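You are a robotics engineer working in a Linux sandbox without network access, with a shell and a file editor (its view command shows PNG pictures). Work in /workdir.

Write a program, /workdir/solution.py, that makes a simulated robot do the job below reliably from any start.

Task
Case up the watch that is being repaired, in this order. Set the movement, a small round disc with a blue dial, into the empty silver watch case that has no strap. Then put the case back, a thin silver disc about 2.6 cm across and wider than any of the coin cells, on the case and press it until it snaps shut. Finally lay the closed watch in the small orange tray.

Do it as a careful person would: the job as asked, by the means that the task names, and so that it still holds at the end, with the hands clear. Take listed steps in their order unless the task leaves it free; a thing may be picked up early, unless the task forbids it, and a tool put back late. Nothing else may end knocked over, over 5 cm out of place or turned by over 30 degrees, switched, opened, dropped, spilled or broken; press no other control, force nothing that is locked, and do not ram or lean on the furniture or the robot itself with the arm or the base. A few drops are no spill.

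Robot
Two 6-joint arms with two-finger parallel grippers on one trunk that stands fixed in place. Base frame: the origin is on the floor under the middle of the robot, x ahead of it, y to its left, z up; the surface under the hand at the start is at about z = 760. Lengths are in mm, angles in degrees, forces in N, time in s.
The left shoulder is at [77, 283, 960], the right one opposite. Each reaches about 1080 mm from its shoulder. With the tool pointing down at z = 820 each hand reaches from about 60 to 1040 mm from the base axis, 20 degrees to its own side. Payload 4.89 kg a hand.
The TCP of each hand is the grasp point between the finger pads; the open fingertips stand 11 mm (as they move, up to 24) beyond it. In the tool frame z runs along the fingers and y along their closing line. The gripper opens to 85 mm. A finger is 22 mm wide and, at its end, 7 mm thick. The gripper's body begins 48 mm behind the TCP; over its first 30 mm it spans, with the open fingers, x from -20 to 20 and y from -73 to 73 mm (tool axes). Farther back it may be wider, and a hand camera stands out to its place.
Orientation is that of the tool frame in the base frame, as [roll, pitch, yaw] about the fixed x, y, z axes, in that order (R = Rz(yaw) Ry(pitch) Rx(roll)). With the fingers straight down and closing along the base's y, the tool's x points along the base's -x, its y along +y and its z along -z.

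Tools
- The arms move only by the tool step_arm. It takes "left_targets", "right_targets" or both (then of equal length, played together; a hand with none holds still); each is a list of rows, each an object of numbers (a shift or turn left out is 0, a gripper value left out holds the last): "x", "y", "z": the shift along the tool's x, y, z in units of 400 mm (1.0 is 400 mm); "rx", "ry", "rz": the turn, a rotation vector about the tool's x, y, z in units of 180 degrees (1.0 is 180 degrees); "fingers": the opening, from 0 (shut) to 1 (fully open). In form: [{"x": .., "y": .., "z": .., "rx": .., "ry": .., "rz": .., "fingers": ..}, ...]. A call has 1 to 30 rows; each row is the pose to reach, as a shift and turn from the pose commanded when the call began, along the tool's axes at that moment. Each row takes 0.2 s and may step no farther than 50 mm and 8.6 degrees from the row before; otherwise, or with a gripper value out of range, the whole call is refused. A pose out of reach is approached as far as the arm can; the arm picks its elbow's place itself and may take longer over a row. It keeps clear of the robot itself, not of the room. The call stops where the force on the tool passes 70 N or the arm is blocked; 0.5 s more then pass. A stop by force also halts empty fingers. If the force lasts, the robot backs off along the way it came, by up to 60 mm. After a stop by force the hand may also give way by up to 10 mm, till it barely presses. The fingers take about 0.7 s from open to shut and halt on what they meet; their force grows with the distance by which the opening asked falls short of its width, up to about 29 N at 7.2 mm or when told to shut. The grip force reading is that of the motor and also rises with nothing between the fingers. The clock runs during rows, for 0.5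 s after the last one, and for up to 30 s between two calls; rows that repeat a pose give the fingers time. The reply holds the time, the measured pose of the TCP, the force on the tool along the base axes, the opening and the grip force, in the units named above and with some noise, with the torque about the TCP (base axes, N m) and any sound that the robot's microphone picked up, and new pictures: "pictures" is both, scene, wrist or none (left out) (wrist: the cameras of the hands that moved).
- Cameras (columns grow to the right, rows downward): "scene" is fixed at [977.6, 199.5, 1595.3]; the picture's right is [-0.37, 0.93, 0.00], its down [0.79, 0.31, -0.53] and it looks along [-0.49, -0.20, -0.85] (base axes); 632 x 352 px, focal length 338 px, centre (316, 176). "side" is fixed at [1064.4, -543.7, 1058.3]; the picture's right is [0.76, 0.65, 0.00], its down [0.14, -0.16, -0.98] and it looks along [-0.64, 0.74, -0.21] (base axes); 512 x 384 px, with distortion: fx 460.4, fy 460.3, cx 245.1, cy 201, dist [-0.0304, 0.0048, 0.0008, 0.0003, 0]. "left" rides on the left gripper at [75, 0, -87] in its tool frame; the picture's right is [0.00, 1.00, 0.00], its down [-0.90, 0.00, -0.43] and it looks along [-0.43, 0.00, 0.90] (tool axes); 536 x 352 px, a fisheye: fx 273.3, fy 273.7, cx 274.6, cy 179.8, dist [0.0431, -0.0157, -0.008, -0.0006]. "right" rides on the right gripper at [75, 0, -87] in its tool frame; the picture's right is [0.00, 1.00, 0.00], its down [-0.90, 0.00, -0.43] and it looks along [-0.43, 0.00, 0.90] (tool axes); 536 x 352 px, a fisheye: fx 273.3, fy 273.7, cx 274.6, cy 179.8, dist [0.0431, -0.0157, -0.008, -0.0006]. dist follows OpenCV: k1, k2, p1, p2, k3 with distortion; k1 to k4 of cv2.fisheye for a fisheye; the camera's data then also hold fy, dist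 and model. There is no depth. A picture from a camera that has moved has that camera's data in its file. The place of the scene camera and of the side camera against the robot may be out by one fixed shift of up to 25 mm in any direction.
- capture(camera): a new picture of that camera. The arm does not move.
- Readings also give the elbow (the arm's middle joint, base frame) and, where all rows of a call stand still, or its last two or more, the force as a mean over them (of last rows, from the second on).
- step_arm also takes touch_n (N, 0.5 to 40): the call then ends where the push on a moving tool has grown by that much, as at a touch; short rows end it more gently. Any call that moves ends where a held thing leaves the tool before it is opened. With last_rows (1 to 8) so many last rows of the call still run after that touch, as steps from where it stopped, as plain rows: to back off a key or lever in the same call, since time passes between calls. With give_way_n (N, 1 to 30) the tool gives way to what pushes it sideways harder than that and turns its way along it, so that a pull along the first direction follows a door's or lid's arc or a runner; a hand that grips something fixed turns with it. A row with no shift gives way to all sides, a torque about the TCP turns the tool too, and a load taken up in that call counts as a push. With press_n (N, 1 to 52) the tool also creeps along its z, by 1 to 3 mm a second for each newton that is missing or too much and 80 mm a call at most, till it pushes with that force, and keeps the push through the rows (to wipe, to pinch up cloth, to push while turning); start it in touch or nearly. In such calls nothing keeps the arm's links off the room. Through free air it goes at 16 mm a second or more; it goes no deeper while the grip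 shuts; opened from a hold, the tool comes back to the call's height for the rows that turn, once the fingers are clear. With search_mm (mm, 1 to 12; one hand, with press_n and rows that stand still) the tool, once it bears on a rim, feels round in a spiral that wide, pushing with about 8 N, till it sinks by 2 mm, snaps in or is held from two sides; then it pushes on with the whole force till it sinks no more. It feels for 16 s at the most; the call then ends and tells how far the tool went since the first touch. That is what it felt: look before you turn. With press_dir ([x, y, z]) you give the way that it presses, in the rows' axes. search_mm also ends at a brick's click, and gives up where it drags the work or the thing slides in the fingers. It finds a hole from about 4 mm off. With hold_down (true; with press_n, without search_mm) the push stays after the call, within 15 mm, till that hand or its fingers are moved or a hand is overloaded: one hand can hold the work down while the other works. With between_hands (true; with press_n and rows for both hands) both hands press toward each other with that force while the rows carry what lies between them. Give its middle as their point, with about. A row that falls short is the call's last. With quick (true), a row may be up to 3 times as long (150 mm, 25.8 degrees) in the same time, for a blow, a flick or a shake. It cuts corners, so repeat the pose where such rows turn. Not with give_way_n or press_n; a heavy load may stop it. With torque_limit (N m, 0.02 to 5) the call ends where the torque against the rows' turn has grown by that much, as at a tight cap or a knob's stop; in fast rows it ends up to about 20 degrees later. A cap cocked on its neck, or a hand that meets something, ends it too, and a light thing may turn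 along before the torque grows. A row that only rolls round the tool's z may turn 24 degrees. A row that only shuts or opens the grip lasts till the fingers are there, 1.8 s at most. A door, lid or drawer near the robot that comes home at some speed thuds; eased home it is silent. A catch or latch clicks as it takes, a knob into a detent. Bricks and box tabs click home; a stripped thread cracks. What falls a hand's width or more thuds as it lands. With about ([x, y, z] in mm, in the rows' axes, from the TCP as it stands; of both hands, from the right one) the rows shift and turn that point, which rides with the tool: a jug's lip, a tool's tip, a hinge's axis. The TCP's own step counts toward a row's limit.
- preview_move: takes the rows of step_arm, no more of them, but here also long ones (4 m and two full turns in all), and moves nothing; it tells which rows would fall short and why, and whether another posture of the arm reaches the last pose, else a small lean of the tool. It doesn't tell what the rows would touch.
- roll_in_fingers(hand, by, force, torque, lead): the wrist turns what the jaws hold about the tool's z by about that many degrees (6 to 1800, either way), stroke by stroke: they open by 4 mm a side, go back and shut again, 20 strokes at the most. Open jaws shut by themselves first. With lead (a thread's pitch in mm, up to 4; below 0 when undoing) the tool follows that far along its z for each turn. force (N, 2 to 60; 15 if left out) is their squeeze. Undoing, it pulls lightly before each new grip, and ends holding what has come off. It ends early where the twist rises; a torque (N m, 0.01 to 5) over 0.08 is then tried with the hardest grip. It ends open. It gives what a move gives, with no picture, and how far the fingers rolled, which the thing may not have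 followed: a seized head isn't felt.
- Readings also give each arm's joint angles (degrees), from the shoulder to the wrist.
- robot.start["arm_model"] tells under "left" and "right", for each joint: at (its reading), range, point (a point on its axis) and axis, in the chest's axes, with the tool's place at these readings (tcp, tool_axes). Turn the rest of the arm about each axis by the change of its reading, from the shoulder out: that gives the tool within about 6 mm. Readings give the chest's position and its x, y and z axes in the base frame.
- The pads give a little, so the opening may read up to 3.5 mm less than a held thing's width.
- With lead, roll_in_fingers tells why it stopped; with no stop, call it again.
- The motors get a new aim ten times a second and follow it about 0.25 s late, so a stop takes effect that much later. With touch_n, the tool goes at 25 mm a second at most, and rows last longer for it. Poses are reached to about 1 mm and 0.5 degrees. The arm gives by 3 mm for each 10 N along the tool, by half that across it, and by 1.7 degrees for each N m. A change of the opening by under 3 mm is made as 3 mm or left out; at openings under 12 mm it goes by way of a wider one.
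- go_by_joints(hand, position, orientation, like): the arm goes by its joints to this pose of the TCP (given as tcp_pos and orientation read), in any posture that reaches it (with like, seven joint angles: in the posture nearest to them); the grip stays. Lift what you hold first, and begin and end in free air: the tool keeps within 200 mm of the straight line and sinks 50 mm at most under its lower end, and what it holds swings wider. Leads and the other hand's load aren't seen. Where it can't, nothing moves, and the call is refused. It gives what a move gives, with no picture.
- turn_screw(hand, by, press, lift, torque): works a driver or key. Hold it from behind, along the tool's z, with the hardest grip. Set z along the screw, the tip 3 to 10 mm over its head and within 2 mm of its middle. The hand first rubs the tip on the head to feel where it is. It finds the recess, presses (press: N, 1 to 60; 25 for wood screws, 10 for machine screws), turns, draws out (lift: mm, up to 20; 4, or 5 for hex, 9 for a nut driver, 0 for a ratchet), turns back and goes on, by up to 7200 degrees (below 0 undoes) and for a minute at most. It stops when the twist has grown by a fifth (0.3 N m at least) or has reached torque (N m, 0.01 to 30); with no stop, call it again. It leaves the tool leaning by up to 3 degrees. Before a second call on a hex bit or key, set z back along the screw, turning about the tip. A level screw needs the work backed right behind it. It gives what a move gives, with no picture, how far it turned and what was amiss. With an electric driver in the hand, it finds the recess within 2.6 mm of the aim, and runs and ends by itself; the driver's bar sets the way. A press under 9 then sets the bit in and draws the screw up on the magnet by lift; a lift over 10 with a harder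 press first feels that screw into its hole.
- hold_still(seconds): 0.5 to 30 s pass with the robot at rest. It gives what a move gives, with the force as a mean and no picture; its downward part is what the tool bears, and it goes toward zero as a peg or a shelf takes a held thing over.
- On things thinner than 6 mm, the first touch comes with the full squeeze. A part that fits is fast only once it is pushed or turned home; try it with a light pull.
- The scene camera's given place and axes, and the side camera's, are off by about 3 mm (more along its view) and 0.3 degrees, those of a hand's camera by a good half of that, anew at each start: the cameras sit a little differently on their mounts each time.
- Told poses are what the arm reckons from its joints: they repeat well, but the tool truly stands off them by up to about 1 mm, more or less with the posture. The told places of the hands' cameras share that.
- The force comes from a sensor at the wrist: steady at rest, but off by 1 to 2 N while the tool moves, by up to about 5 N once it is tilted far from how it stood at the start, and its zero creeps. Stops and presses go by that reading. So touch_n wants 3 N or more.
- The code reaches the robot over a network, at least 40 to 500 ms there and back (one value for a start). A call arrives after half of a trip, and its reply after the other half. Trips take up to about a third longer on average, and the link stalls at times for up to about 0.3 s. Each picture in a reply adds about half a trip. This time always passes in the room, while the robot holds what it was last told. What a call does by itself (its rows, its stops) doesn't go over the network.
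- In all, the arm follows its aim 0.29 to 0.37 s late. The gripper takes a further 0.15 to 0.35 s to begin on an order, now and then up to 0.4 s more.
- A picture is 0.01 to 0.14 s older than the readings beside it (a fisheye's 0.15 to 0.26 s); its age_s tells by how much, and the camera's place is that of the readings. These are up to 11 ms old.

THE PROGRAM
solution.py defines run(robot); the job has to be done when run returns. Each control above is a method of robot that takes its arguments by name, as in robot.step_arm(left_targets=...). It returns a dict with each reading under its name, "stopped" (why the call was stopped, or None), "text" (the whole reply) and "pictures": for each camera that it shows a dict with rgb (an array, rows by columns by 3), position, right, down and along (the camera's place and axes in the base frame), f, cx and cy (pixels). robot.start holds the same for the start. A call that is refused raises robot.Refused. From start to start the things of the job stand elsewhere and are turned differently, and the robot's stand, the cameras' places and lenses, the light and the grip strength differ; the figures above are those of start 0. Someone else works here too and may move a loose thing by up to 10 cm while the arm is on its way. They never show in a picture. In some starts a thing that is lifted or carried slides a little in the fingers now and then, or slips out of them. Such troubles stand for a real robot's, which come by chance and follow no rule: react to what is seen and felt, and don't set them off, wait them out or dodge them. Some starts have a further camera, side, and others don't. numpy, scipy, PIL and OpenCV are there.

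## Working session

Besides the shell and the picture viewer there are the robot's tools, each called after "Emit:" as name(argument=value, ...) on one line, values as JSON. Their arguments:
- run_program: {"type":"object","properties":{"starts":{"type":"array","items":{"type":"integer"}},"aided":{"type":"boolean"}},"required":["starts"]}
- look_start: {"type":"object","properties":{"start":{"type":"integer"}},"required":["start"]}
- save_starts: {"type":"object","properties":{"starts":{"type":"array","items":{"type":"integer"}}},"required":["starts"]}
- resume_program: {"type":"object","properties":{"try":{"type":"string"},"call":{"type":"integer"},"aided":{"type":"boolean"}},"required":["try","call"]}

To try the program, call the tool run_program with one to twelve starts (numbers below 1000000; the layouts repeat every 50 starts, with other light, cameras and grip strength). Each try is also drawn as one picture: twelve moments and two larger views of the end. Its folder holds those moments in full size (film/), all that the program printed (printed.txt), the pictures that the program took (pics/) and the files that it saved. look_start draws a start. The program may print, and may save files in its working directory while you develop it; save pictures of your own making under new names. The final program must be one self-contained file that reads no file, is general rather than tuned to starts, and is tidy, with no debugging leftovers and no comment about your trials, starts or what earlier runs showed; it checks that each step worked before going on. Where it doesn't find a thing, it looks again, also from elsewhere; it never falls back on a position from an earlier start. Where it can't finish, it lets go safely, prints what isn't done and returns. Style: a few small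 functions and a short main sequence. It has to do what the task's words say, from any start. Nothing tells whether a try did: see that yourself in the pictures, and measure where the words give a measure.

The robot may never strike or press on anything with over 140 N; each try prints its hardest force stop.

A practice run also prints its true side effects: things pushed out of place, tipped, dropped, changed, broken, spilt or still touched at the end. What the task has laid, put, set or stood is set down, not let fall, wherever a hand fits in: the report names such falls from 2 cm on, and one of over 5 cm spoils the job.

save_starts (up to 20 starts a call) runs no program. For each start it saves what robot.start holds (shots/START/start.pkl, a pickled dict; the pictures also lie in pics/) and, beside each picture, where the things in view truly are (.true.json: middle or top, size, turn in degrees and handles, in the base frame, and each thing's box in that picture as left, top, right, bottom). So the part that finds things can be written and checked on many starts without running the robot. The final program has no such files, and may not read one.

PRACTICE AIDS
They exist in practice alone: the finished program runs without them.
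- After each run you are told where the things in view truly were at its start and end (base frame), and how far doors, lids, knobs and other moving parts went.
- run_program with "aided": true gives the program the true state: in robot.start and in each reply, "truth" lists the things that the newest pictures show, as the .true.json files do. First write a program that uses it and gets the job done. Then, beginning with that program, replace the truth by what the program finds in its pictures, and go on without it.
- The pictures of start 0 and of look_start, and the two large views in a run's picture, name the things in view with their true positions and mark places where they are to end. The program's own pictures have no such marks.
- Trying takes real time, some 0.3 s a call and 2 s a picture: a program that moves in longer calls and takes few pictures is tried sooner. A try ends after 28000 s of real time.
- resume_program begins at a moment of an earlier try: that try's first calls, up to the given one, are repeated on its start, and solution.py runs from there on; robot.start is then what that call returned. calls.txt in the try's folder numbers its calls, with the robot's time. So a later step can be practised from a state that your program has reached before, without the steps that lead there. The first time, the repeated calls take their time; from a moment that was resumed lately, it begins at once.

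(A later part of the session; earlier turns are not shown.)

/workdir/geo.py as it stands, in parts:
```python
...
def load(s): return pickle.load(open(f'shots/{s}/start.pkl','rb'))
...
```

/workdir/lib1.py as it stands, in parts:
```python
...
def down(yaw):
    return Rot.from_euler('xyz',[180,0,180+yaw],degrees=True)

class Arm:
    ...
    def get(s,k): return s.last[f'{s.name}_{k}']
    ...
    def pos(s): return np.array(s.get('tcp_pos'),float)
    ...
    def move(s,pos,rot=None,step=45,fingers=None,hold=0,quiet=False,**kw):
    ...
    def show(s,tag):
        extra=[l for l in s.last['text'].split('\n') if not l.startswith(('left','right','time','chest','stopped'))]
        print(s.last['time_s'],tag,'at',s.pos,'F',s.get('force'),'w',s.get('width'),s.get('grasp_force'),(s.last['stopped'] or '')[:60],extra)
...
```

View /workdir/v/a.png

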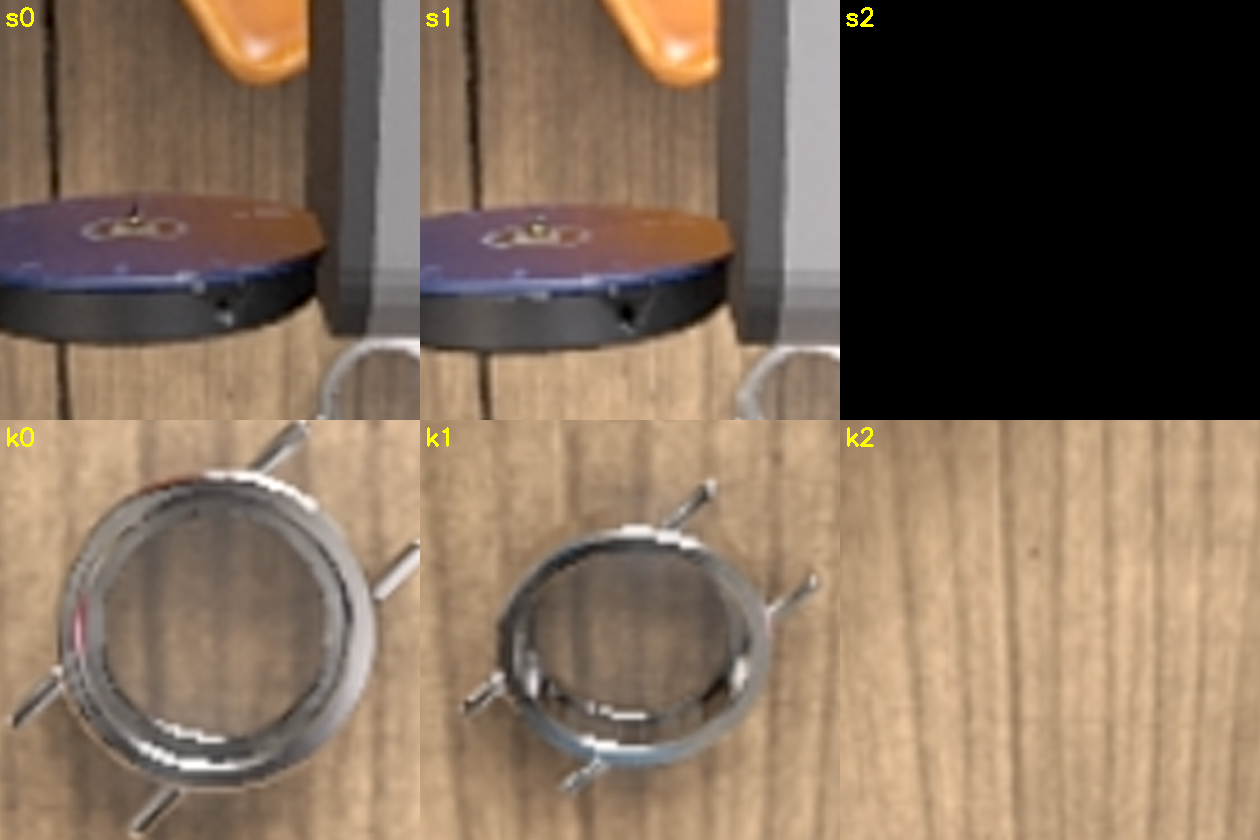

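```bash
cd /workdir
cat > main0.py <<'E'
def run(robot):
    L=Arm(robot,'left');R=Arm(robot,'right'); L.watch=R.watch=[]
    T={t['name']:t for t in robot.start['truth']}
    def snap(A,tag):
        r=A.snap(tag); T.update(A.truth)
        d=pickle.load(open(f'snap_{tag}.pkl','rb')); d['T']=dict(T); d['hand']=A.name; pickle.dump(d,open(f'snap_{tag}.pkl','wb'))
    at=lambda n: np.array(T[n].get('centre',T[n].get('top')),float)
    def clamp(A,p):
        b=np.array([60,420 if A is L else -420.]);p=np.array(p,float);d=p[:2]-b;m=np.sqrt(808**2-(p[2]-718)**2)+100
        p[:2]=b+d*min(1,m/np.linalg.norm(d));return p
    def go(A,p,yaw=None,**k):
        r=A.move(clamp(A,p),None if yaw is None else down(yaw),quiet=True,**k)
        if r['stopped'] or np.linalg.norm(A.pos-A.cp)>3: A.show('ODD')
    for A in (L,R): go(A,[*A.pos[:2],1080],0)
    go(L,[330,680,1100])
    for A,s in ((R,-1),(L,1)):
        for i,(x,y) in enumerate(((330,330),(330,90),(540,330),(540,90),(740,330),(740,90))):
            go(A,[x,s*y,1060],0); snap(A,f'sv{A.name[0]}{i}')
        for n in (['watch movement'] if A is L else ['orange parts tray']):
            c=clamp(A,[*at(n)[:2],1100])
            for i,d in enumerate(((-25,-25),(-75,25),(-25,25),(25,25),(25,-25))):
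                go(A,c+[*d,0] ,0); snap(A,f'st{A.name[0]}{i}')
        go(A,[400,s*100,1060],0); go(A,[400,s*100,830],0)
        for i,(dx,z,yaw) in enumerate(((0,830,0),(0,830,-50),(0,830,50),(-50,830,0),(-20,900,0))):
            go(A,[400+dx,s*100,z],yaw); snap(A,f'cal{A.name[0]}{i}')
        if A is R:
            t=at('orange parts tray')
            go(A,[*A.cp[:2],930]); go(A,[t[0]-10,t[1],930],0); snap(A,'tray0'); t=at('orange parts tray'); go(A,[t[0]-10,t[1],850],0); snap(A,'tray1')
            go(A,[*A.cp[:2],1080],0); go(A,[330,-680,1100])
    for n,tag in (('watch case','case'),('case back','back')):
        go(L,[*L.cp[:2],930],0,fingers=26)
        c=at(n); go(L,[c[0]+30,c[1],930]); snap(L,tag+'0')
        for i,(off,z,yaw) in enumerate(((45,830,0),(45,830,0),(35,808,0),(35,808,70),(35,808,-70),(0,801,-70))):
            c=at(n); o=off*np.array([np.cos(np.radians(yaw)),np.sin(np.radians(yaw))])
            go(L,[*(c[:2]+o),z],yaw); snap(L,f'{tag}{i+1}')
    go(L,[*L.cp[:2],950],0); c=at('watch movement'); go(L,[*c[:2],950],0); snap(L,'mov0')
    for i,(z,yaw) in enumerate(((870,0),(832,0),(832,-30))):
        c=at('watch movement'); go(L,[*c[:2],z],yaw); snap(L,f'mov{i+1}')
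    go(L,[*L.cp[:2],950])
E
cat lib1.py main0.py > solution.py
```

```text
(no output)
```

Emit:
run_program(starts=[0,8,13,17,20,26,28,35], aided=true)

```text
start 0: the program ran to its end; ended at 143 s after 118 calls; force stops 0; side effects: none; picture: runs/012_start0/film.png
truly, at the start (base frame, mm): watch movement middle [867.0, 109.0, 762.0], turned 90.0 degrees; watch case well top [454.0, -134.0, 763.0], turned -126.0 degrees; watch case middle [454.0, -134.0, 763.0], turned -48.0 degrees; orange parts tray top [457.0, -41.0, 763.0], turned 86.0 degrees; lid middle [866.0, 439.0, 968.0], turned 70.0 degrees; press lever middle [789.0, 266.0, 850.0], turned to 0.0 degrees (shut -59.0, open 7.0); lid middle [565.0, -375.0, 970.0], turned 90.0 degrees; drink bottle middle [866.0, 439.0, 866.0], turned 70.0 degrees; lid middle [672.0, 488.0, 801.0], turned 76.0 degrees; worn strap middle [723.0, 378.0, 761.0], turned -10.0 degrees; worn strap end middle [743.0, 374.0, 761.0], turned to -0.0 degrees (shut -70.0, open 70.0); leather strap middle middle [731.0, 403.0, 762.0], turned to 0.0 degrees (shut -70.0, open 70.0); leather strap middle [705.0, 412.0, 762.0], turned 158.0 degrees; leather strap end middle [754.0, 393.0, 762.0], turned to 0.0 degrees (shut -70.0, open 70.0); mobile phone middle [811.0, 228.0, 826.0], turned 51.0 degrees; parts bag middle [782.0, 339.0, 765.0], its own corners [[809.0, 325.0, 763.0], [806.0, 357.0, 765.0], [758.0, 354.0, 766.0], [759.0, 322.0, 767.0]], 100% lying open
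truly, at the end (base frame, mm): watch movement middle [867.0, 109.0, 762.0], turned 90.0 degrees; watch case well top [454.0, -134.0, 763.0], turned -126.0 degrees; watch case middle [454.0, -134.0, 763.0], turned -48.0 degrees; orange parts tray top [457.0, -41.0, 763.0], turned 86.0 degrees; mobile phone middle [811.0, 228.0, 826.0], turned 51.0 degrees; winding crown middle [846.0, 110.0, 761.0], turned 98.0 degrees; stand foot middle [798.0, 85.0, 771.0], turned 71.0 degrees; lighter key middle [800.0, 113.0, 765.0], slid to -0.0 (shut 0.0, open 2.0); empty lighter middle [802.0, 143.0, 765.0], turned 73.0 degrees; green watch long strap middle [775.0, 109.0, 771.0], turned to -0.0 degrees (shut -25.0, open 70.0); press lever middle [789.0, 266.0, 850.0], turned to 0.0 degrees (shut -59.0, open 7.0); blue strap middle [883.0, 38.0, 761.0], turned 78.0 degrees; grey screwdriver middle [885.0, 182.0, 763.0], turned 80.0 degrees; buckle strap middle [905.0, 37.0, 761.0], turned 83.0 degrees; tweezer leaf middle [880.0, 210.0, 764.0], turned to -0.0 degrees (shut 0.0, open 4.0); black tweezers middle [873.0, 201.0, 764.0], turned 75.0 degrees
truly, parts that move: press lever turns from -59 (shut) to 7 (open) degrees: 0 at the start, 0 to 0 on the way, 0 at the end; worn strap end turns from -70 (shut) to 70 (open) degrees: -0 at the start, -0 to -0 on the way, -0 at the end; leather strap middle turns from -70 (shut) to 70 (open) degrees: 0 at the start, 0 to 0 on the way, 0 at the end; leather strap end turns from -70 (shut) to 70 (open) degrees: 0 at the start, 0 to 0 on the way, 0 at the end; press ram slides from -14 (shut) to 2 (open) mm: 0 at the start, 0 to 0 on the way, 0 at the end; tester arm turns from 0 (shut) to 36 (open) degrees: -0 at the start, -0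 to -0 on the way, -0 at the end; bar box lid turns from 0 (shut) to 170 (open) degrees: -0 at the start, -0 to -0 on the way, -0 at the end; black watch short strap turns from -100 (shut) to 35 (open) degrees: 0.6 at the start, 0.6 to 0.6 on the way, 0.6 at the end

start 8: the program ran to its end; ended at 165 s after 118 calls; force stops 0; side effects: none; picture: runs/012_start8/film.png
truly, at the start (base frame, mm): watch movement middle [815.0, 142.0, 762.0], turned -133.0 degrees; watch case well top [306.0, 291.0, 763.0], turned 100.0 degrees; watch case middle [306.0, 291.0, 763.0], turned 178.0 degrees; orange parts tray top [435.0, -17.0, 763.0], turned 42.0 degrees; blue watch long strap middle [526.0, 444.0, 762.0], turned to -0.1 degrees (shut -100.0, open 35.0); stopped watch middle [520.0, 380.0, 765.0], turned 176.0 degrees; lid middle [622.0, 538.0, 801.0], turned 76.0 degrees; lid middle [515.0, -325.0, 970.0], turned 90.0 degrees; blue watch short strap middle [518.0, 327.0, 762.0], turned to -0.0 degrees (shut -100.0, open 35.0); clear tub middle [622.0, 538.0, 781.0], turned 76.0 degrees; eyeglass loupe middle [550.0, -150.0, 776.0], turned 90.0 degrees; movement holder middle [525.0, -85.0, 765.0], turned 90.0 degrees; tape roll middle [683.0, -48.0, 784.0], turned 90.0 degrees; black watch short strap middle [567.0, 8.0, 762.0], turned to 0.6 degrees (shut -100.0, open 35.0); leather strap middle [655.0, 462.0, 762.0], turned 158.0 degrees; display stand middle [697.0, -75.0, 794.0], turned 52.0 degrees
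truly, at the end (base frame, mm): watch movement middle [815.0, 142.0, 762.0], turned -133.0 degrees; watch case well top [306.0, 291.0, 763.0], turned 100.0 degrees; watch case middle [306.0, 291.0, 763.0], turned 178.0 degrees; orange parts tray top [435.0, -17.0, 763.0], turned 42.0 degrees; winding crown middle [796.0, 160.0, 761.0], turned 98.0 degrees; mobile phone middle [761.0, 278.0, 826.0], turned 51.0 degrees; stand foot middle [748.0, 135.0, 771.0], turned 71.0 degrees; blue strap middle [833.0, 88.0, 761.0], turned 78.0 degrees; lighter key middle [750.0, 163.0, 765.0], slid to -0.0 (shut 0.0, open 2.0); buckle strap middle [855.0, 87.0, 761.0], turned 83.0 degrees; green watch long strap middle [725.0, 159.0, 771.0], turned to -0.0 degrees (shut -25.0, open 70.0); empty lighter middle [752.0, 193.0, 765.0], turned 73.0 degrees; blue strap end middle [828.0, 61.0, 761.0], turned to -0.0 degrees (shut -100.0, open 100.0); buckle strap end middle [852.0, 61.0, 761.0], turned to -0.3 degrees (shut -100.0, open 100.0); grey screwdriver middle [835.0, 232.0, 763.0], turned 80.0 degrees; strap keeper middle [812.0, 36.0, 763.0], turned 105.0 degrees
truly, parts that move: blue watch long strap turns from -100 (shut) to 35 (open) degrees: -0.1 at the start, -0.1 to -0.1 on the way, -0.1 at the end; blue watch short strap turns from -100 (shut) to 35 (open) degrees: -0 at the start, -0 to -0 on the way, -0 at the end; black watch short strap turns from -100 (shut) to 35 (open) degrees: 0.6 at the start, 0.6 to 0.6 on the way, 0.6 at the end; bar box lid turns from 0 (shut) to 170 (open) degrees: -0 at the start, -0 to -0 on the way, -0 at the end; tester arm turns from 0 (shut) to 36 (open) degrees: -0 at the start, -0 to -0 on the way, -0 at the end; small spray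 bottle trigger turns from 0 (shut) to 20 (open) degrees: -0 at the start, -0 to -0 on the way, -0 at the end; brown watch short strap turns from -100 (shut) to 35 (open) degrees: -0 at the start, -0 to -0 on the way, -0 at the end; red watch short strap turns from -100 (shut) to 35 (open) degrees: -0 at the start, -0 to -0 on the way, -0 at the end

start 13: the program ran to its end; ended at 192 s after 118 calls; force stops 0; side effects: none; picture: runs/012_start13/film.png
truly, at the start (base frame, mm): watch movement middle [815.0, -28.0, 762.0], turned -105.0 degrees; watch case well top [298.0, -105.0, 763.0], turned -177.0 degrees; watch case middle [298.0, -105.0, 763.0], turned -99.0 degrees; orange parts tray top [413.0, -178.0, 763.0], turned 134.0 degrees; blue watch short strap middle [518.0, 177.0, 762.0], turned to -0.0 degrees (shut -100.0, open 35.0); lid middle [515.0, -475.0, 970.0], turned 90.0 degrees; eyeglass loupe middle [550.0, -300.0, 776.0], turned 90.0 degrees; cell box lid middle [656.0, 116.0, 781.0], turned to -0.0 degrees (shut 0.0, open 150.0); stopped watch middle [520.0, 230.0, 765.0], turned 176.0 degrees; heart mirror middle [646.0, 51.0, 773.0], turned 90.0 degrees; display stand middle [697.0, -224.0, 794.0], turned 52.0 degrees; cell box middle [656.0, 116.0, 770.0], turned 82.0 degrees; tape roll middle [683.0, -197.0, 784.0], turned 90.0 degrees; press lever middle [739.0, 167.0, 850.0], turned to 0.0 degrees (shut -59.0, open 7.0); press ram middle [705.0, 124.0, 801.0], slid to 0.0 (shut -14.0, open 2.0); scent bottle middle [740.0, -384.0, 809.0], turned 85.0 degrees
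truly, at the end (base frame, mm): watch movement middle [815.0, -28.0, 762.0], turned -105.0 degrees; watch case well top [298.0, -105.0, 763.0], turned -177.0 degrees; watch case middle [298.0, -105.0, 763.0], turned -99.0 degrees; orange parts tray top [413.0, -178.0, 763.0], turned 134.0 degrees; stand foot middle [748.0, -15.0, 771.0], turned 71.0 degrees; winding crown middle [796.0, 10.0, 761.0], turned 98.0 degrees; blue strap middle [833.0, -61.0, 761.0], turned 78.0 degrees; buckle strap middle [855.0, -63.0, 761.0], turned 83.0 degrees; blue strap end middle [828.0, -89.0, 761.0], turned to -0.0 degrees (shut -100.0, open 100.0); green watch long strap middle [725.0, 9.0, 771.0], turned to -0.0 degrees (shut -25.0, open 70.0); buckle strap end middle [852.0, -88.0, 761.0], turned to -0.3 degrees (shut -100.0, open 100.0); mobile phone middle [761.0, 129.0, 826.0], turned 51.0 degrees; strap keeper middle [812.0, -114.0, 763.0], turned 105.0 degrees; empty lighter middle [752.0, 43.0, 765.0], turned 73.0 degrees; mesh strap end middle [717.0, -61.0, 762.0], turned to -0.0 degrees (shut -90.0, open 90.0); fitness band middle [753.0, -120.0, 769.0], turned 82.0 degrees
truly, parts that move: blue watch short strap turns from -100 (shut) to 35 (open) degrees: -0 at the start, -0 to -0 on the way, -0 at the end; cell box lid turns from 0 (shut) to 150 (open) degrees: -0 at the start, -0 to -0 on the way, -0 at the end; press lever turns from -59 (shut) to 7 (open) degrees: 0 at the start, 0 to 0 on the way, 0 at the end; press ram slides from -14 (shut) to 2 (open) mm: 0 at the start, 0 to 0 on the way, 0 at the end; black watch short strap turns from -100 (shut) to 35 (open) degrees: 0.6 at the start, 0.6 to 0.6 on the way, 0.6 at the end; tester arm turns from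 0 (shut) to 36 (open) degrees: -0 at the start, -0 to -0 on the way, -0 at the end; bar box lid turns from 0 (shut) to 170 (open) degrees: -0 at the start, -0 to -0 on the way, -0 at the end; mint pack lid turns from 0 (shut) to 130 (open) degrees: -0 at the start, -0 to -0 on the way, -0 at the end

start 17: the program ran to its end; ended at 163 s after 118 calls; force stops 0; side effects: none; picture: runs/012_start17/film.png
truly, at the start (base frame, mm): watch movement middle [867.0, 28.0, 762.0], turned 24.0 degrees; watch case well top [418.0, -108.0, 763.0], turned 26.0 degrees; watch case middle [418.0, -108.0, 763.0], turned 104.0 degrees; orange parts tray top [445.0, -390.0, 763.0], turned 90.0 degrees; lid middle [565.0, -425.0, 970.0], turned 90.0 degrees; water bottle middle [565.0, -425.0, 866.0], turned 90.0 degrees; blue watch short strap middle [568.0, 227.0, 762.0], turned to -0.0 degrees (shut -100.0, open 35.0); cell box lid middle [706.0, 166.0, 781.0], turned to -0.0 degrees (shut 0.0, open 150.0); heart mirror middle [696.0, 101.0, 773.0], turned 90.0 degrees; stopped watch middle [570.0, 280.0, 765.0], turned 176.0 degrees; press lever middle [789.0, 216.0, 850.0], turned to 0.0 degrees (shut -59.0, open 7.0); cell box middle [706.0, 166.0, 770.0], turned 82.0 degrees; press ram middle [755.0, 174.0, 801.0], slid to 0.0 (shut -14.0, open 2.0); plastic beaker middle [565.0, -510.0, 815.0], turned 90.0 degrees; case press middle [769.0, 191.0, 808.0], turned 52.0 degrees; button cell middle [637.0, -469.0, 767.0], turned 130.0 degrees
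truly, at the end (base frame, mm): watch movement middle [867.0, 28.0, 762.0], turned 24.0 degrees; watch case well top [418.0, -108.0, 763.0], turned 26.0 degrees; watch case middle [418.0, -108.0, 763.0], turned 104.0 degrees; orange parts tray top [445.0, -390.0, 763.0], turned 90.0 degrees; stand foot middle [798.0, 35.0, 771.0], turned 71.0 degrees; winding crown middle [846.0, 60.0, 761.0], turned 98.0 degrees; mobile phone middle [811.0, 178.0, 826.0], turned 51.0 degrees; green watch long strap middle [775.0, 59.0, 771.0], turned to -0.0 degrees (shut -25.0, open 70.0); blue strap middle [883.0, -12.0, 761.0], turned 78.0 degrees; empty lighter middle [802.0, 93.0, 765.0], turned 73.0 degrees; buckle strap middle [905.0, -13.0, 761.0], turned 83.0 degrees; blue strap end middle [878.0, -39.0, 761.0], turned to -0.0 degrees (shut -100.0, open 100.0); green watch short strap middle [753.0, 93.0, 772.0], turned to -0.0 degrees (shut -25.0, open 70.0); mesh strap end middle [767.0, -11.0, 762.0], turned to -0.0 degrees (shut -90.0, open 90.0); buckle strap end middle [902.0, -39.0, 761.0], turned to -0.3 degrees (shut -100.0, open 100.0); press lever middle [789.0, 216.0, 850.0], turned to 0.0 degrees (shut -59.0, open 7.0)
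truly, parts that move: blue watch short strap turns from -100 (shut) to 35 (open) degrees: -0 at the start, -0 to -0 on the way, -0 at the end; cell box lid turns from 0 (shut) to 150 (open) degrees: -0 at the start, -0 to -0 on the way, -0 at the end; press lever turns from -59 (shut) to 7 (open) degrees: 0 at the start, 0 to 0 on the way, 0 at the end; press ram slides from -14 (shut) to 2 (open) mm: 0 at the start, 0 to 0 on the way, 0 at the end; tester arm turns from 0 (shut) to 36 (open) degrees: -0 at the start, -0 to -0 on the way, -0 at the end; bar box lid turns from 0 (shut) to 170 (open) degrees: -0 at the start, -0 to -0 on the way, -0 at the end; black watch short strap turns from -100 (shut) to 35 (open) degrees: 0.6 at the start, 0.6 to 0.6 on the way, 0.6 at the end; brown watch short strap turns from -100 (shut) to 35 (open) degrees: -0 at the start, -0 to -0 on the way, -0 at the end

start 20: the program ran to its end; ended at 125 s after 118 calls; force stops 0; side effects: none; picture: runs/012_start20/film.png
truly, at the start (base frame, mm): watch movement middle [645.0, 268.0, 762.0], turned 24.0 degrees; watch case well top [279.0, 62.0, 763.0], turned 73.0 degrees; watch case middle [279.0, 62.0, 763.0], turned 151.0 degrees; orange parts tray top [389.0, -378.0, 763.0], turned 113.0 degrees; blue watch short strap middle [518.0, 277.0, 762.0], turned to -0.0 degrees (shut -100.0, open 35.0); stopped watch middle [520.0, 330.0, 765.0], turned 176.0 degrees; cell box lid middle [656.0, 216.0, 781.0], turned to -0.0 degrees (shut 0.0, open 150.0); lid middle [515.0, -375.0, 970.0], turned 90.0 degrees; press lever middle [739.0, 266.0, 850.0], turned to 0.0 degrees (shut -59.0, open 7.0); heart mirror middle [646.0, 151.0, 773.0], turned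 90.0 degrees; cell box middle [656.0, 216.0, 770.0], turned 82.0 degrees; press ram middle [705.0, 224.0, 801.0], slid to 0.0 (shut -14.0, open 2.0); blue watch long strap middle [526.0, 394.0, 762.0], turned to -0.1 degrees (shut -100.0, open 35.0); case press middle [719.0, 241.0, 808.0], turned 52.0 degrees; mobile phone middle [761.0, 228.0, 826.0], turned 51.0 degrees; case back middle [365.0, 220.0, 771.0], turned 90.0 degrees
truly, at the end (base frame, mm): watch movement middle [645.0, 268.0, 762.0], turned 24.0 degrees; watch case well top [341.0, 79.0, 763.0], turned 72.0 degrees; watch case middle [341.0, 79.0, 763.0], turned 150.0 degrees; orange parts tray top [389.0, -378.0, 763.0], turned 113.0 degrees; press lever middle [739.0, 266.0, 850.0], turned to 0.0 degrees (shut -59.0, open 7.0); press ram middle [705.0, 224.0, 801.0], slid to 0.0 (shut -14.0, open 2.0); mobile phone middle [761.0, 228.0, 826.0], turned 51.0 degrees; cell box lid middle [656.0, 216.0, 781.0], turned to -0.0 degrees (shut 0.0, open 150.0); case press middle [719.0, 241.0, 808.0], turned 52.0 degrees; cell box middle [656.0, 216.0, 770.0], turned 82.0 degrees; heart mirror middle [646.0, 151.0, 773.0], turned 90.0 degrees; green watch middle [719.0, 177.0, 772.0], turned 145.0 degrees; parts bag middle [732.0, 339.0, 765.0], its own corners [[759.0, 325.0, 763.0], [756.0, 357.0, 765.0], [708.0, 354.0, 766.0], [709.0, 322.0, 767.0]], 100% lying open; worn strap middle [673.0, 378.0, 761.0], turned -10.0 degrees; spare movement middle [737.0, 338.0, 762.0], turned 91.0 degrees; worn strap end middle [693.0, 374.0, 761.0], turned to -0.0 degrees (shut -70.0, open 70.0)
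truly, parts that move: blue watch short strap turns from -100 (shut) to 35 (open) degrees: -0 at the start, -0 to -0 on the way, -0 at the end; cell box lid turns from 0 (shut) to 150 (open) degrees: -0 at the start, -0 to -0 on the way, -0 at the end; press lever turns from -59 (shut) to 7 (open) degrees: 0 at the start, 0 to 0 on the way, 0 at the end; press ram slides from -14 (shut) to 2 (open) mm: 0 at the start, 0 to 0 on the way, 0 at the end; blue watch long strap turns from -100 (shut) to 35 (open) degrees: -0.1 at the start, -0.1 to -0.1 on the way, -0.1 at the end; black watch short strap turns from -100 (shut) to 35 (open) degrees: 0.6 at the start, 0.6 to 0.6 on the way, 0.6 at the end; bar box lid turns from 0 (shut) to 170 (open) degrees: -0 at the start, -0 to -0 on the way, -0 at the end; tester arm turns from 0 (shut) to 36 (open) degrees: -0 at the start, -0 to -0 on the way, -0 at the end

start 26: the program ran to its end; ended at 132 s after 118 calls; force stops 0; side effects: none; picture: runs/012_start26/film.png
truly, at the start (base frame, mm): watch movement middle [806.0, 3.0, 762.0], turned 72.0 degrees; watch case well top [341.0, 214.0, 763.0], turned -33.0 degrees; watch case middle [341.0, 214.0, 763.0], turned 45.0 degrees; orange parts tray top [424.0, -360.0, 763.0], turned -94.0 degrees; lid middle [515.0, -425.0, 970.0], turned 90.0 degrees; press lever middle [738.0, 217.0, 850.0], turned to 0.0 degrees (shut -59.0, open 7.0); mobile phone middle [761.0, 179.0, 826.0], turned 51.0 degrees; press ram middle [705.0, 174.0, 801.0], slid to 0.0 (shut -14.0, open 2.0); case press middle [719.0, 191.0, 808.0], turned 52.0 degrees; lid middle [816.0, 389.0, 968.0], turned 70.0 degrees; cell box lid middle [656.0, 166.0, 781.0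], turned to -0.0 degrees (shut 0.0, open 150.0); worn strap middle [673.0, 328.0, 761.0], turned -9.0 degrees; worn strap end middle [693.0, 325.0, 761.0], turned to -0.0 degrees (shut -70.0, open 70.0); parts bag middle [732.0, 289.0, 765.0], its own corners [[758.0, 275.0, 763.0], [756.0, 308.0, 765.0], [708.0, 304.0, 766.0], [709.0, 272.0, 767.0]], 100% lying open; cell box middle [656.0, 166.0, 770.0], turned 82.0 degrees; spare movement middle [737.0, 289.0, 762.0], turned 91.0 degrees
truly, at the end (base frame, mm): watch movement middle [806.0, 3.0, 762.0], turned 72.0 degrees; watch case well top [341.0, 214.0, 763.0], turned -33.0 degrees; watch case middle [341.0, 214.0, 763.0], turned 45.0 degrees; orange parts tray top [424.0, -360.0, 763.0], turned -94.0 degrees; blue strap middle [833.0, -11.0, 761.0], turned 78.0 degrees; stand foot middle [748.0, 35.0, 771.0], turned 71.0 degrees; blue strap end middle [828.0, -39.0, 761.0], turned to -0.0 degrees (shut -100.0, open 100.0); buckle strap middle [855.0, -13.0, 761.0], turned 83.0 degrees; winding crown middle [795.0, 60.0, 761.0], turned 98.0 degrees; strap keeper middle [812.0, -64.0, 763.0], turned 105.0 degrees; buckle strap end middle [852.0, -38.0, 761.0], turned to -0.3 degrees (shut -100.0, open 100.0); green watch long strap middle [725.0, 59.0, 771.0], turned to -0.0 degrees (shut -25.0, open 70.0); fitness band middle [753.0, -70.0, 769.0], turned 82.0 degrees; mesh strap end middle [717.0, -11.0, 762.0], turned to -0.0 degrees (shut -90.0, open 90.0); empty lighter middle [752.0, 93.0, 765.0], turned 73.0 degrees; mesh strap middle middle [704.0, -45.0, 763.0], turned to 0.0 degrees (shut -90.0, open 90.0)
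truly, parts that move: press lever turns from -59 (shut) to 7 (open) degrees: 0 at the start, 0 to 0 on the way, 0 at the end; press ram slides from -14 (shut) to 2 (open) mm: 0 at the start, 0 to 0 on the way, 0 at the end; cell box lid turns from 0 (shut) to 150 (open) degrees: -0 at the start, -0 to -0 on the way, -0 at the end; worn strap end turns from -70 (shut) to 70 (open) degrees: -0 at the start, -0 to -0 on the way, -0 at the end; tester arm turns from 0 (shut) to 36 (open) degrees: -0 at the start, -0 to -0 on the way, -0 at the end; black watch short strap turns from -100 (shut) to 35 (open) degrees: 0.6 at the start, 0.6 to 0.6 on the way, 0.6 at the end; bar box lid turns from 0 (shut) to 170 (open) degrees: -0 at the start, -0 to -0 on the way, -0 at the end; brown watch short strap turns from -100 (shut) to 35 (open) degrees: -0 at the start, -0 to -0 on the way, -0 at the end

start 28: the program ran to its end; ended at 137 s after 118 calls; force stops 0; side effects: none; picture: runs/012_start28/film.png
truly, at the start (base frame, mm): watch movement middle [867.0, 59.0, 762.0], turned 90.0 degrees; watch case well top [498.0, 233.0, 763.0], turned 79.0 degrees; watch case middle [498.0, 233.0, 763.0], turned 157.0 degrees; orange parts tray top [362.0, -286.0, 763.0], turned -30.0 degrees; lid middle [866.0, 389.0, 968.0], turned 70.0 degrees; display stand middle [747.0, -175.0, 794.0], turned 52.0 degrees; tape roll middle [733.0, -148.0, 784.0], turned 90.0 degrees; lid middle [565.0, -425.0, 970.0], turned 90.0 degrees; eyeglass loupe middle [600.0, -250.0, 776.0], turned 90.0 degrees; lid middle [672.0, 438.0, 801.0], turned 76.0 degrees; movement holder middle [575.0, -185.0, 765.0], turned 90.0 degrees; press lever middle [789.0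, 216.0, 850.0], turned to 0.0 degrees (shut -59.0, open 7.0); drink bottle middle [866.0, 389.0, 866.0], turned 70.0 degrees; black chronograph middle [674.0, -81.0, 766.0], turned 99.0 degrees; black watch short strap middle [617.0, -92.0, 762.0], turned to 0.6 degrees (shut -100.0, open 35.0); scent bottle middle [790.0, -334.0, 809.0], turned 85.0 degrees
truly, at the end (base frame, mm): watch movement middle [867.0, 59.0, 762.0], turned 90.0 degrees; watch case well top [498.0, 233.0, 763.0], turned 79.0 degrees; watch case middle [498.0, 233.0, 763.0], turned 157.0 degrees; orange parts tray top [362.0, -286.0, 763.0], turned -30.0 degrees; mobile phone middle [811.0, 178.0, 826.0], turned 51.0 degrees; winding crown middle [846.0, 60.0, 761.0], turned 98.0 degrees; stand foot middle [798.0, 35.0, 771.0], turned 71.0 degrees; lighter key middle [800.0, 63.0, 765.0], slid to -0.0 (shut 0.0, open 2.0); press lever middle [789.0, 216.0, 850.0], turned to 0.0 degrees (shut -59.0, open 7.0); empty lighter middle [802.0, 93.0, 765.0], turned 73.0 degrees; green watch long strap middle [775.0, 59.0, 771.0], turned to -0.0 degrees (shut -25.0, open 70.0); blue strap middle [883.0, -12.0, 761.0], turned 78.0 degrees; grey screwdriver middle [885.0, 132.0, 763.0], turned 80.0 degrees; buckle strap middle [905.0, -13.0, 761.0], turned 83.0 degrees; green watch middle [769.0, 127.0, 772.0], turned 145.0 degrees; green watch short strap middle [753.0, 93.0, 772.0], turned to -0.0 degrees (shut -25.0, open 70.0)
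truly, parts that move: press lever turns from -59 (shut) to 7 (open) degrees: 0 at the start, 0 to 0 on the way, 0 at the end; black watch short strap turns from -100 (shut) to 35 (open) degrees: 0.6 at the start, 0.6 to 0.6 on the way, 0.6 at the end; leather strap middle turns from -70 (shut) to 70 (open) degrees: 0 at the start, 0 to 0 on the way, 0 at the end; tester arm turns from 0 (shut) to 36 (open) degrees: -0 at the start, -0 to -0 on the way, -0 at the end; bar box lid turns from 0 (shut) to 170 (open) degrees: -0 at the start, -0 to -0 on the way, -0 at the end; brown watch short strap turns from -100 (shut) to 35 (open) degrees: -0 at the start, -0 to -0 on the way, -0 at the end; mint pack lid turns from 0 (shut) to 130 (open) degrees: -0 at the start, -0 to -0 on the way, -0 at the end; black watch long strap turns from -100 (shut) to 35 (open) degrees: -0.3 at the start, -0.3 to -0.3 on the way, -0.3 at the end

start 35: the program ran to its end; ended at 153 s after 118 calls; force stops 0; side effects: none; picture: runs/012_start35/film.png
truly, at the start (base frame, mm): watch movement middle [867.0, 159.0, 762.0], turned 90.0 degrees; watch case well top [361.0, 28.0, 763.0], turned 7.0 degrees; watch case middle [361.0, 28.0, 763.0], turned 85.0 degrees; orange parts tray top [460.0, -254.0, 763.0], turned -109.0 degrees; lid middle [565.0, -325.0, 970.0], turned 90.0 degrees; water bottle middle [565.0, -325.0, 866.0], turned 90.0 degrees; blue watch short strap middle [568.0, 327.0, 762.0], turned to -0.0 degrees (shut -100.0, open 35.0); heart mirror middle [696.0, 201.0, 773.0], turned 90.0 degrees; cell box lid middle [706.0, 266.0, 781.0], turned to -0.0 degrees (shut 0.0, open 150.0); eyeglass loupe middle [600.0, -150.0, 776.0],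 turned 90.0 degrees; press lever middle [789.0, 316.0, 850.0], turned to 0.0 degrees (shut -59.0, open 7.0); cell box middle [706.0, 266.0, 770.0], turned 82.0 degrees; press ram middle [755.0, 274.0, 801.0], slid to 0.0 (shut -14.0, open 2.0); stopped watch middle [570.0, 380.0, 765.0], turned 176.0 degrees; bar box lid middle [579.0, 100.0, 777.0], turned to -0.0 degrees (shut 0.0, open 170.0); black watch head middle [685.0, 156.0, 766.0], turned 120.0 degrees
truly, at the end (base frame, mm): watch movement middle [867.0, 159.0, 762.0], turned 90.0 degrees; watch case well top [361.0, 28.0, 763.0], turned 7.0 degrees; watch case middle [361.0, 28.0, 763.0], turned 85.0 degrees; orange parts tray top [460.0, -254.0, 763.0], turned -109.0 degrees; mobile phone middle [811.0, 278.0, 826.0], turned 51.0 degrees; winding crown middle [846.0, 160.0, 761.0], turned 98.0 degrees; stand foot middle [798.0, 135.0, 771.0], turned 71.0 degrees; lighter key middle [800.0, 163.0, 765.0], slid to -0.0 (shut 0.0, open 2.0); empty lighter middle [802.0, 193.0, 765.0], turned 73.0 degrees; green watch long strap middle [775.0, 159.0, 771.0], turned to -0.0 degrees (shut -25.0, open 70.0); press lever middle [789.0, 316.0, 850.0], turned to 0.0 degrees (shut -59.0, open 7.0); blue strap middle [883.0, 88.0, 761.0], turned 78.0 degrees; grey screwdriver middle [885.0, 232.0, 763.0], turned 80.0 degrees; buckle strap middle [905.0, 87.0, 761.0], turned 83.0 degrees; tweezer leaf middle [880.0, 260.0, 764.0], turned to -0.0 degrees (shut 0.0, open 4.0); black tweezers middle [873.0, 251.0, 764.0], turned 75.0 degrees
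truly, parts that move: blue watch short strap turns from -100 (shut) to 35 (open) degrees: -0 at the start, -0 to -0 on the way, -0 at the end; cell box lid turns from 0 (shut) to 150 (open) degrees: -0 at the start, -0 to -0 on the way, -0 at the end; press lever turns from -59 (shut) to 7 (open) degrees: 0 at the start, 0 to 0 on the way, 0 at the end; press ram slides from -14 (shut) to 2 (open) mm: 0 at the start, 0 to 0 on the way, 0 at the end; bar box lid turns from 0 (shut) to 170 (open) degrees: -0 at the start, -0 to -0 on the way, -0 at the end; tester arm turns from 0 (shut) to 36 (open) degrees: -0 at the start, -0 to -0 on the way, -0 at the end; black watch short strap turns from -100 (shut) to 35 (open) degrees: 0.6 at the start, 0.6 to 0.6 on the way, 0.6 at the end; small spray bottle trigger turns from 0 (shut) to 20 (open) degrees: -0 at the start, -0 to -0 on the way, -0 at the end
```

```bash
cd /workdir; cat > vis.py <<'E'
import numpy as np, cv2
from scipy import ndimage, optimize
from scipy.spatial.transform import Rotation

FINGER_ROW = 200


class View:
    """A hand camera's picture; fix is the turn (degrees) and shift (mm) that correct its told place."""

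    def __init__(self, picture, fix=np.zeros(6)):
        self.picture = picture
        told = np.column_stack([picture['right'], picture['down'], picture['along']])
        self.axes = told @ Rotation.from_rotvec(fix[:3], degrees=True).as_matrix()
        self.eye = np.asarray(picture['position']) + told @ fix[3:]

    def pixels(self, points):
        p = self.picture
        x, y, z = np.moveaxis((points - self.eye) @ self.axes, -1, 0)
        r = np.hypot(x, y) + 1e-9
        angle = np.minimum(np.arctan2(r, z), 1.3)
        bent = angle * (1 + sum(k * angle ** (2 * i + 2) for i, k in enumerate(p['dist'])))
        return p['cx'] + p['f'] * bent * x / r, p['cy'] + p['fy'] * bent * y / r

    def sample(self, points, rows=FINGER_ROW):
        """Colours at the points, and which of them lie in the picture above the given row."""
        u, v = self.pixels(points)
        rgb = self.picture['rgb']
        colours = cv2.remap(rgb.astype(np.float32), u.astype(np.float32), v.astype(np.float32),
                            cv2.INTER_CUBIC, borderMode=cv2.BORDER_REPLICATE)
        in_lens = np.hypot(u - self.picture['cx'], v - self.picture['cy']) < self.picture['f']
        return np.maximum(colours, 0), in_lens & (u > 1) & (u < rgb.shape[1] - 2) & (v > 1) & (v < rows)


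def grid(centre, z, half, step):
    """Points of a level square; rows run along x and columns along y."""
    ticks = np.arange(-round(half / step), round(half / step) + 1) * step
    x, y = np.meshgrid(centre[0] + ticks, centre[1] + ticks, indexing='ij')
    return np.stack([x, y, np.full_like(x, z, dtype=float)], -1)


def blur(image, sigma):
    return cv2.GaussianBlur(np.asarray(image, np.float32), (0, 0), sigma)


def grain(colours):
    """Fine texture as a grey picture, free of light and shade."""
    grey = np.log(colours.mean(-1) + 10)
    fine = blur(grey, 0.8) - blur(grey, 5)
    return np.clip(128 + 45 * fine / np.sqrt(blur(fine ** 2, 12) + 1e-4), 0, 255).astype(np.uint8)


def fit_camera(pictures, table, dbg=False):
    """The correction under which the table's grain lies in the same place in all pictures."""
    fix = np.zeros(6)
    for _ in range(2):
        views = [View(p, fix) for p in pictures]
        step = 0.6
        plane = grid(views[0].eye + [30, 0, 0], table, 110, step)
        images, masks = zip(*[(grain(c), cv2.erode(ok.astype(np.uint8), np.ones((25, 25))))
                              for c, ok in (v.sample(plane) for v in views)])
        pairs = []
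        for i in range(1, len(views)):
            a = cv2.goodFeaturesToTrack(images[0], 300, 0.01, 8, mask=masks[0] & masks[i], blockSize=15)
            b, ok, error = cv2.calcOpticalFlowPyrLK(images[0], images[i], a, None, winSize=(25, 25), maxLevel=2)
            ok = (ok[:, 0] == 1) & (error[:, 0] < 25)
            rays = [(plane[0, 0] + step * np.c_[q[ok, 0, ::-1], np.zeros(ok.sum())] - v.eye) @ v.axes
                    for q, v in ((a, views[0]), (b, views[i]))]
            pairs.append((i, rays))

        def gaps(trial):
            def ground(picture, rays):
                view = View(picture, trial)
                rays = rays @ view.axes.T
                return view.eye[:2] + rays[:, :2] * (table - view.eye[2]) / rays[:, 2:]
            return np.concatenate([(ground(pictures[0], a) - ground(pictures[i], b)).ravel() for i, (a, b) in pairs])

        fix = optimize.least_squares(gaps, fix, loss='cauchy', f_scale=0.2).x
        if dbg: print('   ', [len(a) for i, (a, b) in pairs], np.round(fix, 2), np.round(np.median(np.abs(gaps(fix))), 3))
    return fix, np.median(np.abs(gaps(fix)))
E
cat > data.py <<'E'
import pickle,glob,numpy as np
def S(d,t): return pickle.load(open(f'{d}/snap_{t}.pkl','rb'))
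D=sorted(glob.glob('runs/012_*'),key=lambda d:int(d.split('start')[1]))
def at(s,n): t=s['T'][n];return np.array(t.get('centre',t.get('top')),float)
E
cat > t2.py <<'E'
from vis import *;from data import *;import time
fx={}
for d in D:
    for h in 'lr':
        t=time.process_time();P=[S(d,f'cal{h}{i}')['pic'] for i in range(5)]
        f,e=fit_camera(P,760);f2,e2=fit_camera(P[:4],760);f3,e3=fit_camera(P[:3]+P[4:],760);fx[d,h]=f
        print(d[9:],h,np.round(f,2),round(e,3),'| d',np.round(f2-f,2),np.round(f3-f,2),round(time.process_time()-t,1))
pickle.dump(fx,open('fix.pkl','wb'))
E
python3 t2.py
```

```text
start0 l [-0.25 -0.07 -0.14 -0.42 -0.65 -3.69] 0.121 | d [ 0.35  0.14 -0.02 -0.44  1.06  0.35] [-0.02 -0.18  0.72  0.56 -0.04 -1.25] 1.0
start0 r [-0.26 -0.18  0.44 -0.06 -0.8   0.34] 0.075 | d [ 0.22 -0.04 -0.02  0.13  0.63  0.01] [-0.01  0.06 -0.32 -0.19 -0.05  0.32] 1.0
start8 l [-0.11 -0.12 -0.02  0.05  0.97 -2.77] 0.077 | d [ 0.17  0.14  0.02 -0.41  0.52  0.1 ] [-0.02 -0.13  0.52  0.39 -0.06  0.05] 0.9
start8 r [-0.17  0.23  0.2  -0.26  0.07  1.94] 0.097 | d [ 0.32 -0.29 -0.06  0.91  0.86  0.25] [ 0.01  0.21 -1.1  -0.58 -0.09 -0.64] 0.8
start13 l [-0.18  0.22  0.08 -0.39  0.74 -1.32] 0.057 | d [ 0.05 -0.11 -0.01  0.35  0.15 -0.08] [-0.03  0.19 -0.67 -0.57 -0.09  0.7 ] 0.7
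start13 r [-0.32  0.3   0.2   1.01  0.36  0.44] 0.069 | d [ 0.11  0.03  0.01 -0.08  0.34  0.05] [-0.01 -0.03  0.12  0.1  -0.04  0.07] 0.8
start17 l [-0.56 -0.07 -0.05  0.77 -0.24  1.8 ] 0.072 | d [ 0.25 -0.07 -0.    0.23  0.73  0.12] [-0.02  0.13 -0.52 -0.39 -0.06 -0.31] 0.9
start17 r [-0.18  0.19 -0.14  1.05  0.04 -0.63] 0.078 | d [ 0.21 -0.13 -0.02  0.39  0.59  0.16] [-0.    0.15 -0.74 -0.46 -0.05 -0.75] 1.0
start20 l [ 0.2   0.07 -0.19  2.72 -0.02 -1.36] 0.093 | d [ 0.08  0.3   0.12 -1.    0.25 -0.05] [-0.01 -0.23  1.47  0.63  0.04  0.27] 0.8
start20 r [0.66 0.69 0.54 1.1  1.52 4.32] 0.142 | d [-0.62 -0.68 -0.21  2.16 -1.71 -0.18] [ 0.02  0.44 -2.27 -1.17  0.05 -0.02] 0.8
start26 l [-0.22  0.36 -0.24  1.82  0.33 -4.5 ] 0.066 | d [ 0.13  0.01 -0.   -0.03  0.39  0.02] [-0.03 -0.01 -0.    0.01 -0.09  0.52] 0.7
start26 r [-0.02  0.54 -0.02  0.92 -0.85  1.55] 0.105 | d [-0.04 -0.4  -0.15  1.14 -0.12 -0.06] [-0.02  0.31 -1.6  -1.03 -0.08  0.37] 0.8
start28 l [ 0.03  0.1   0.13 -0.17  0.67 -2.16] 0.073 | d [ 0.2  -0.04  0.01  0.14  0.58  0.2 ] [-0.01  0.07 -0.23 -0.23 -0.04 -0.85] 0.9
start28 r [-0.1   0.25 -0.03 -0.12  0.03  2.68] 0.107 | d [ 0.02 -0.22 -0.04  0.66  0.05 -0.01] [-0.01  0.3  -1.09 -0.91 -0.04  0.32] 1.0
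start35 l [ 0.37  0.24 -0.34 -0.17  2.71  0.78] 0.103 | d [-0.48  0.1   0.01 -0.31 -1.39 -0.12] [ 0.03 -0.07  0.29  0.19  0.09 -0.62] 0.9
start35 r [-0.38  0.29 -0.32  0.03 -1.81  1.43] 0.065 | d [ 0.15 -0.02 -0.02  0.07  0.43 -0.07] [-0.03  0.01 -0.03 -0.02 -0.08  0.68] 1.0
```

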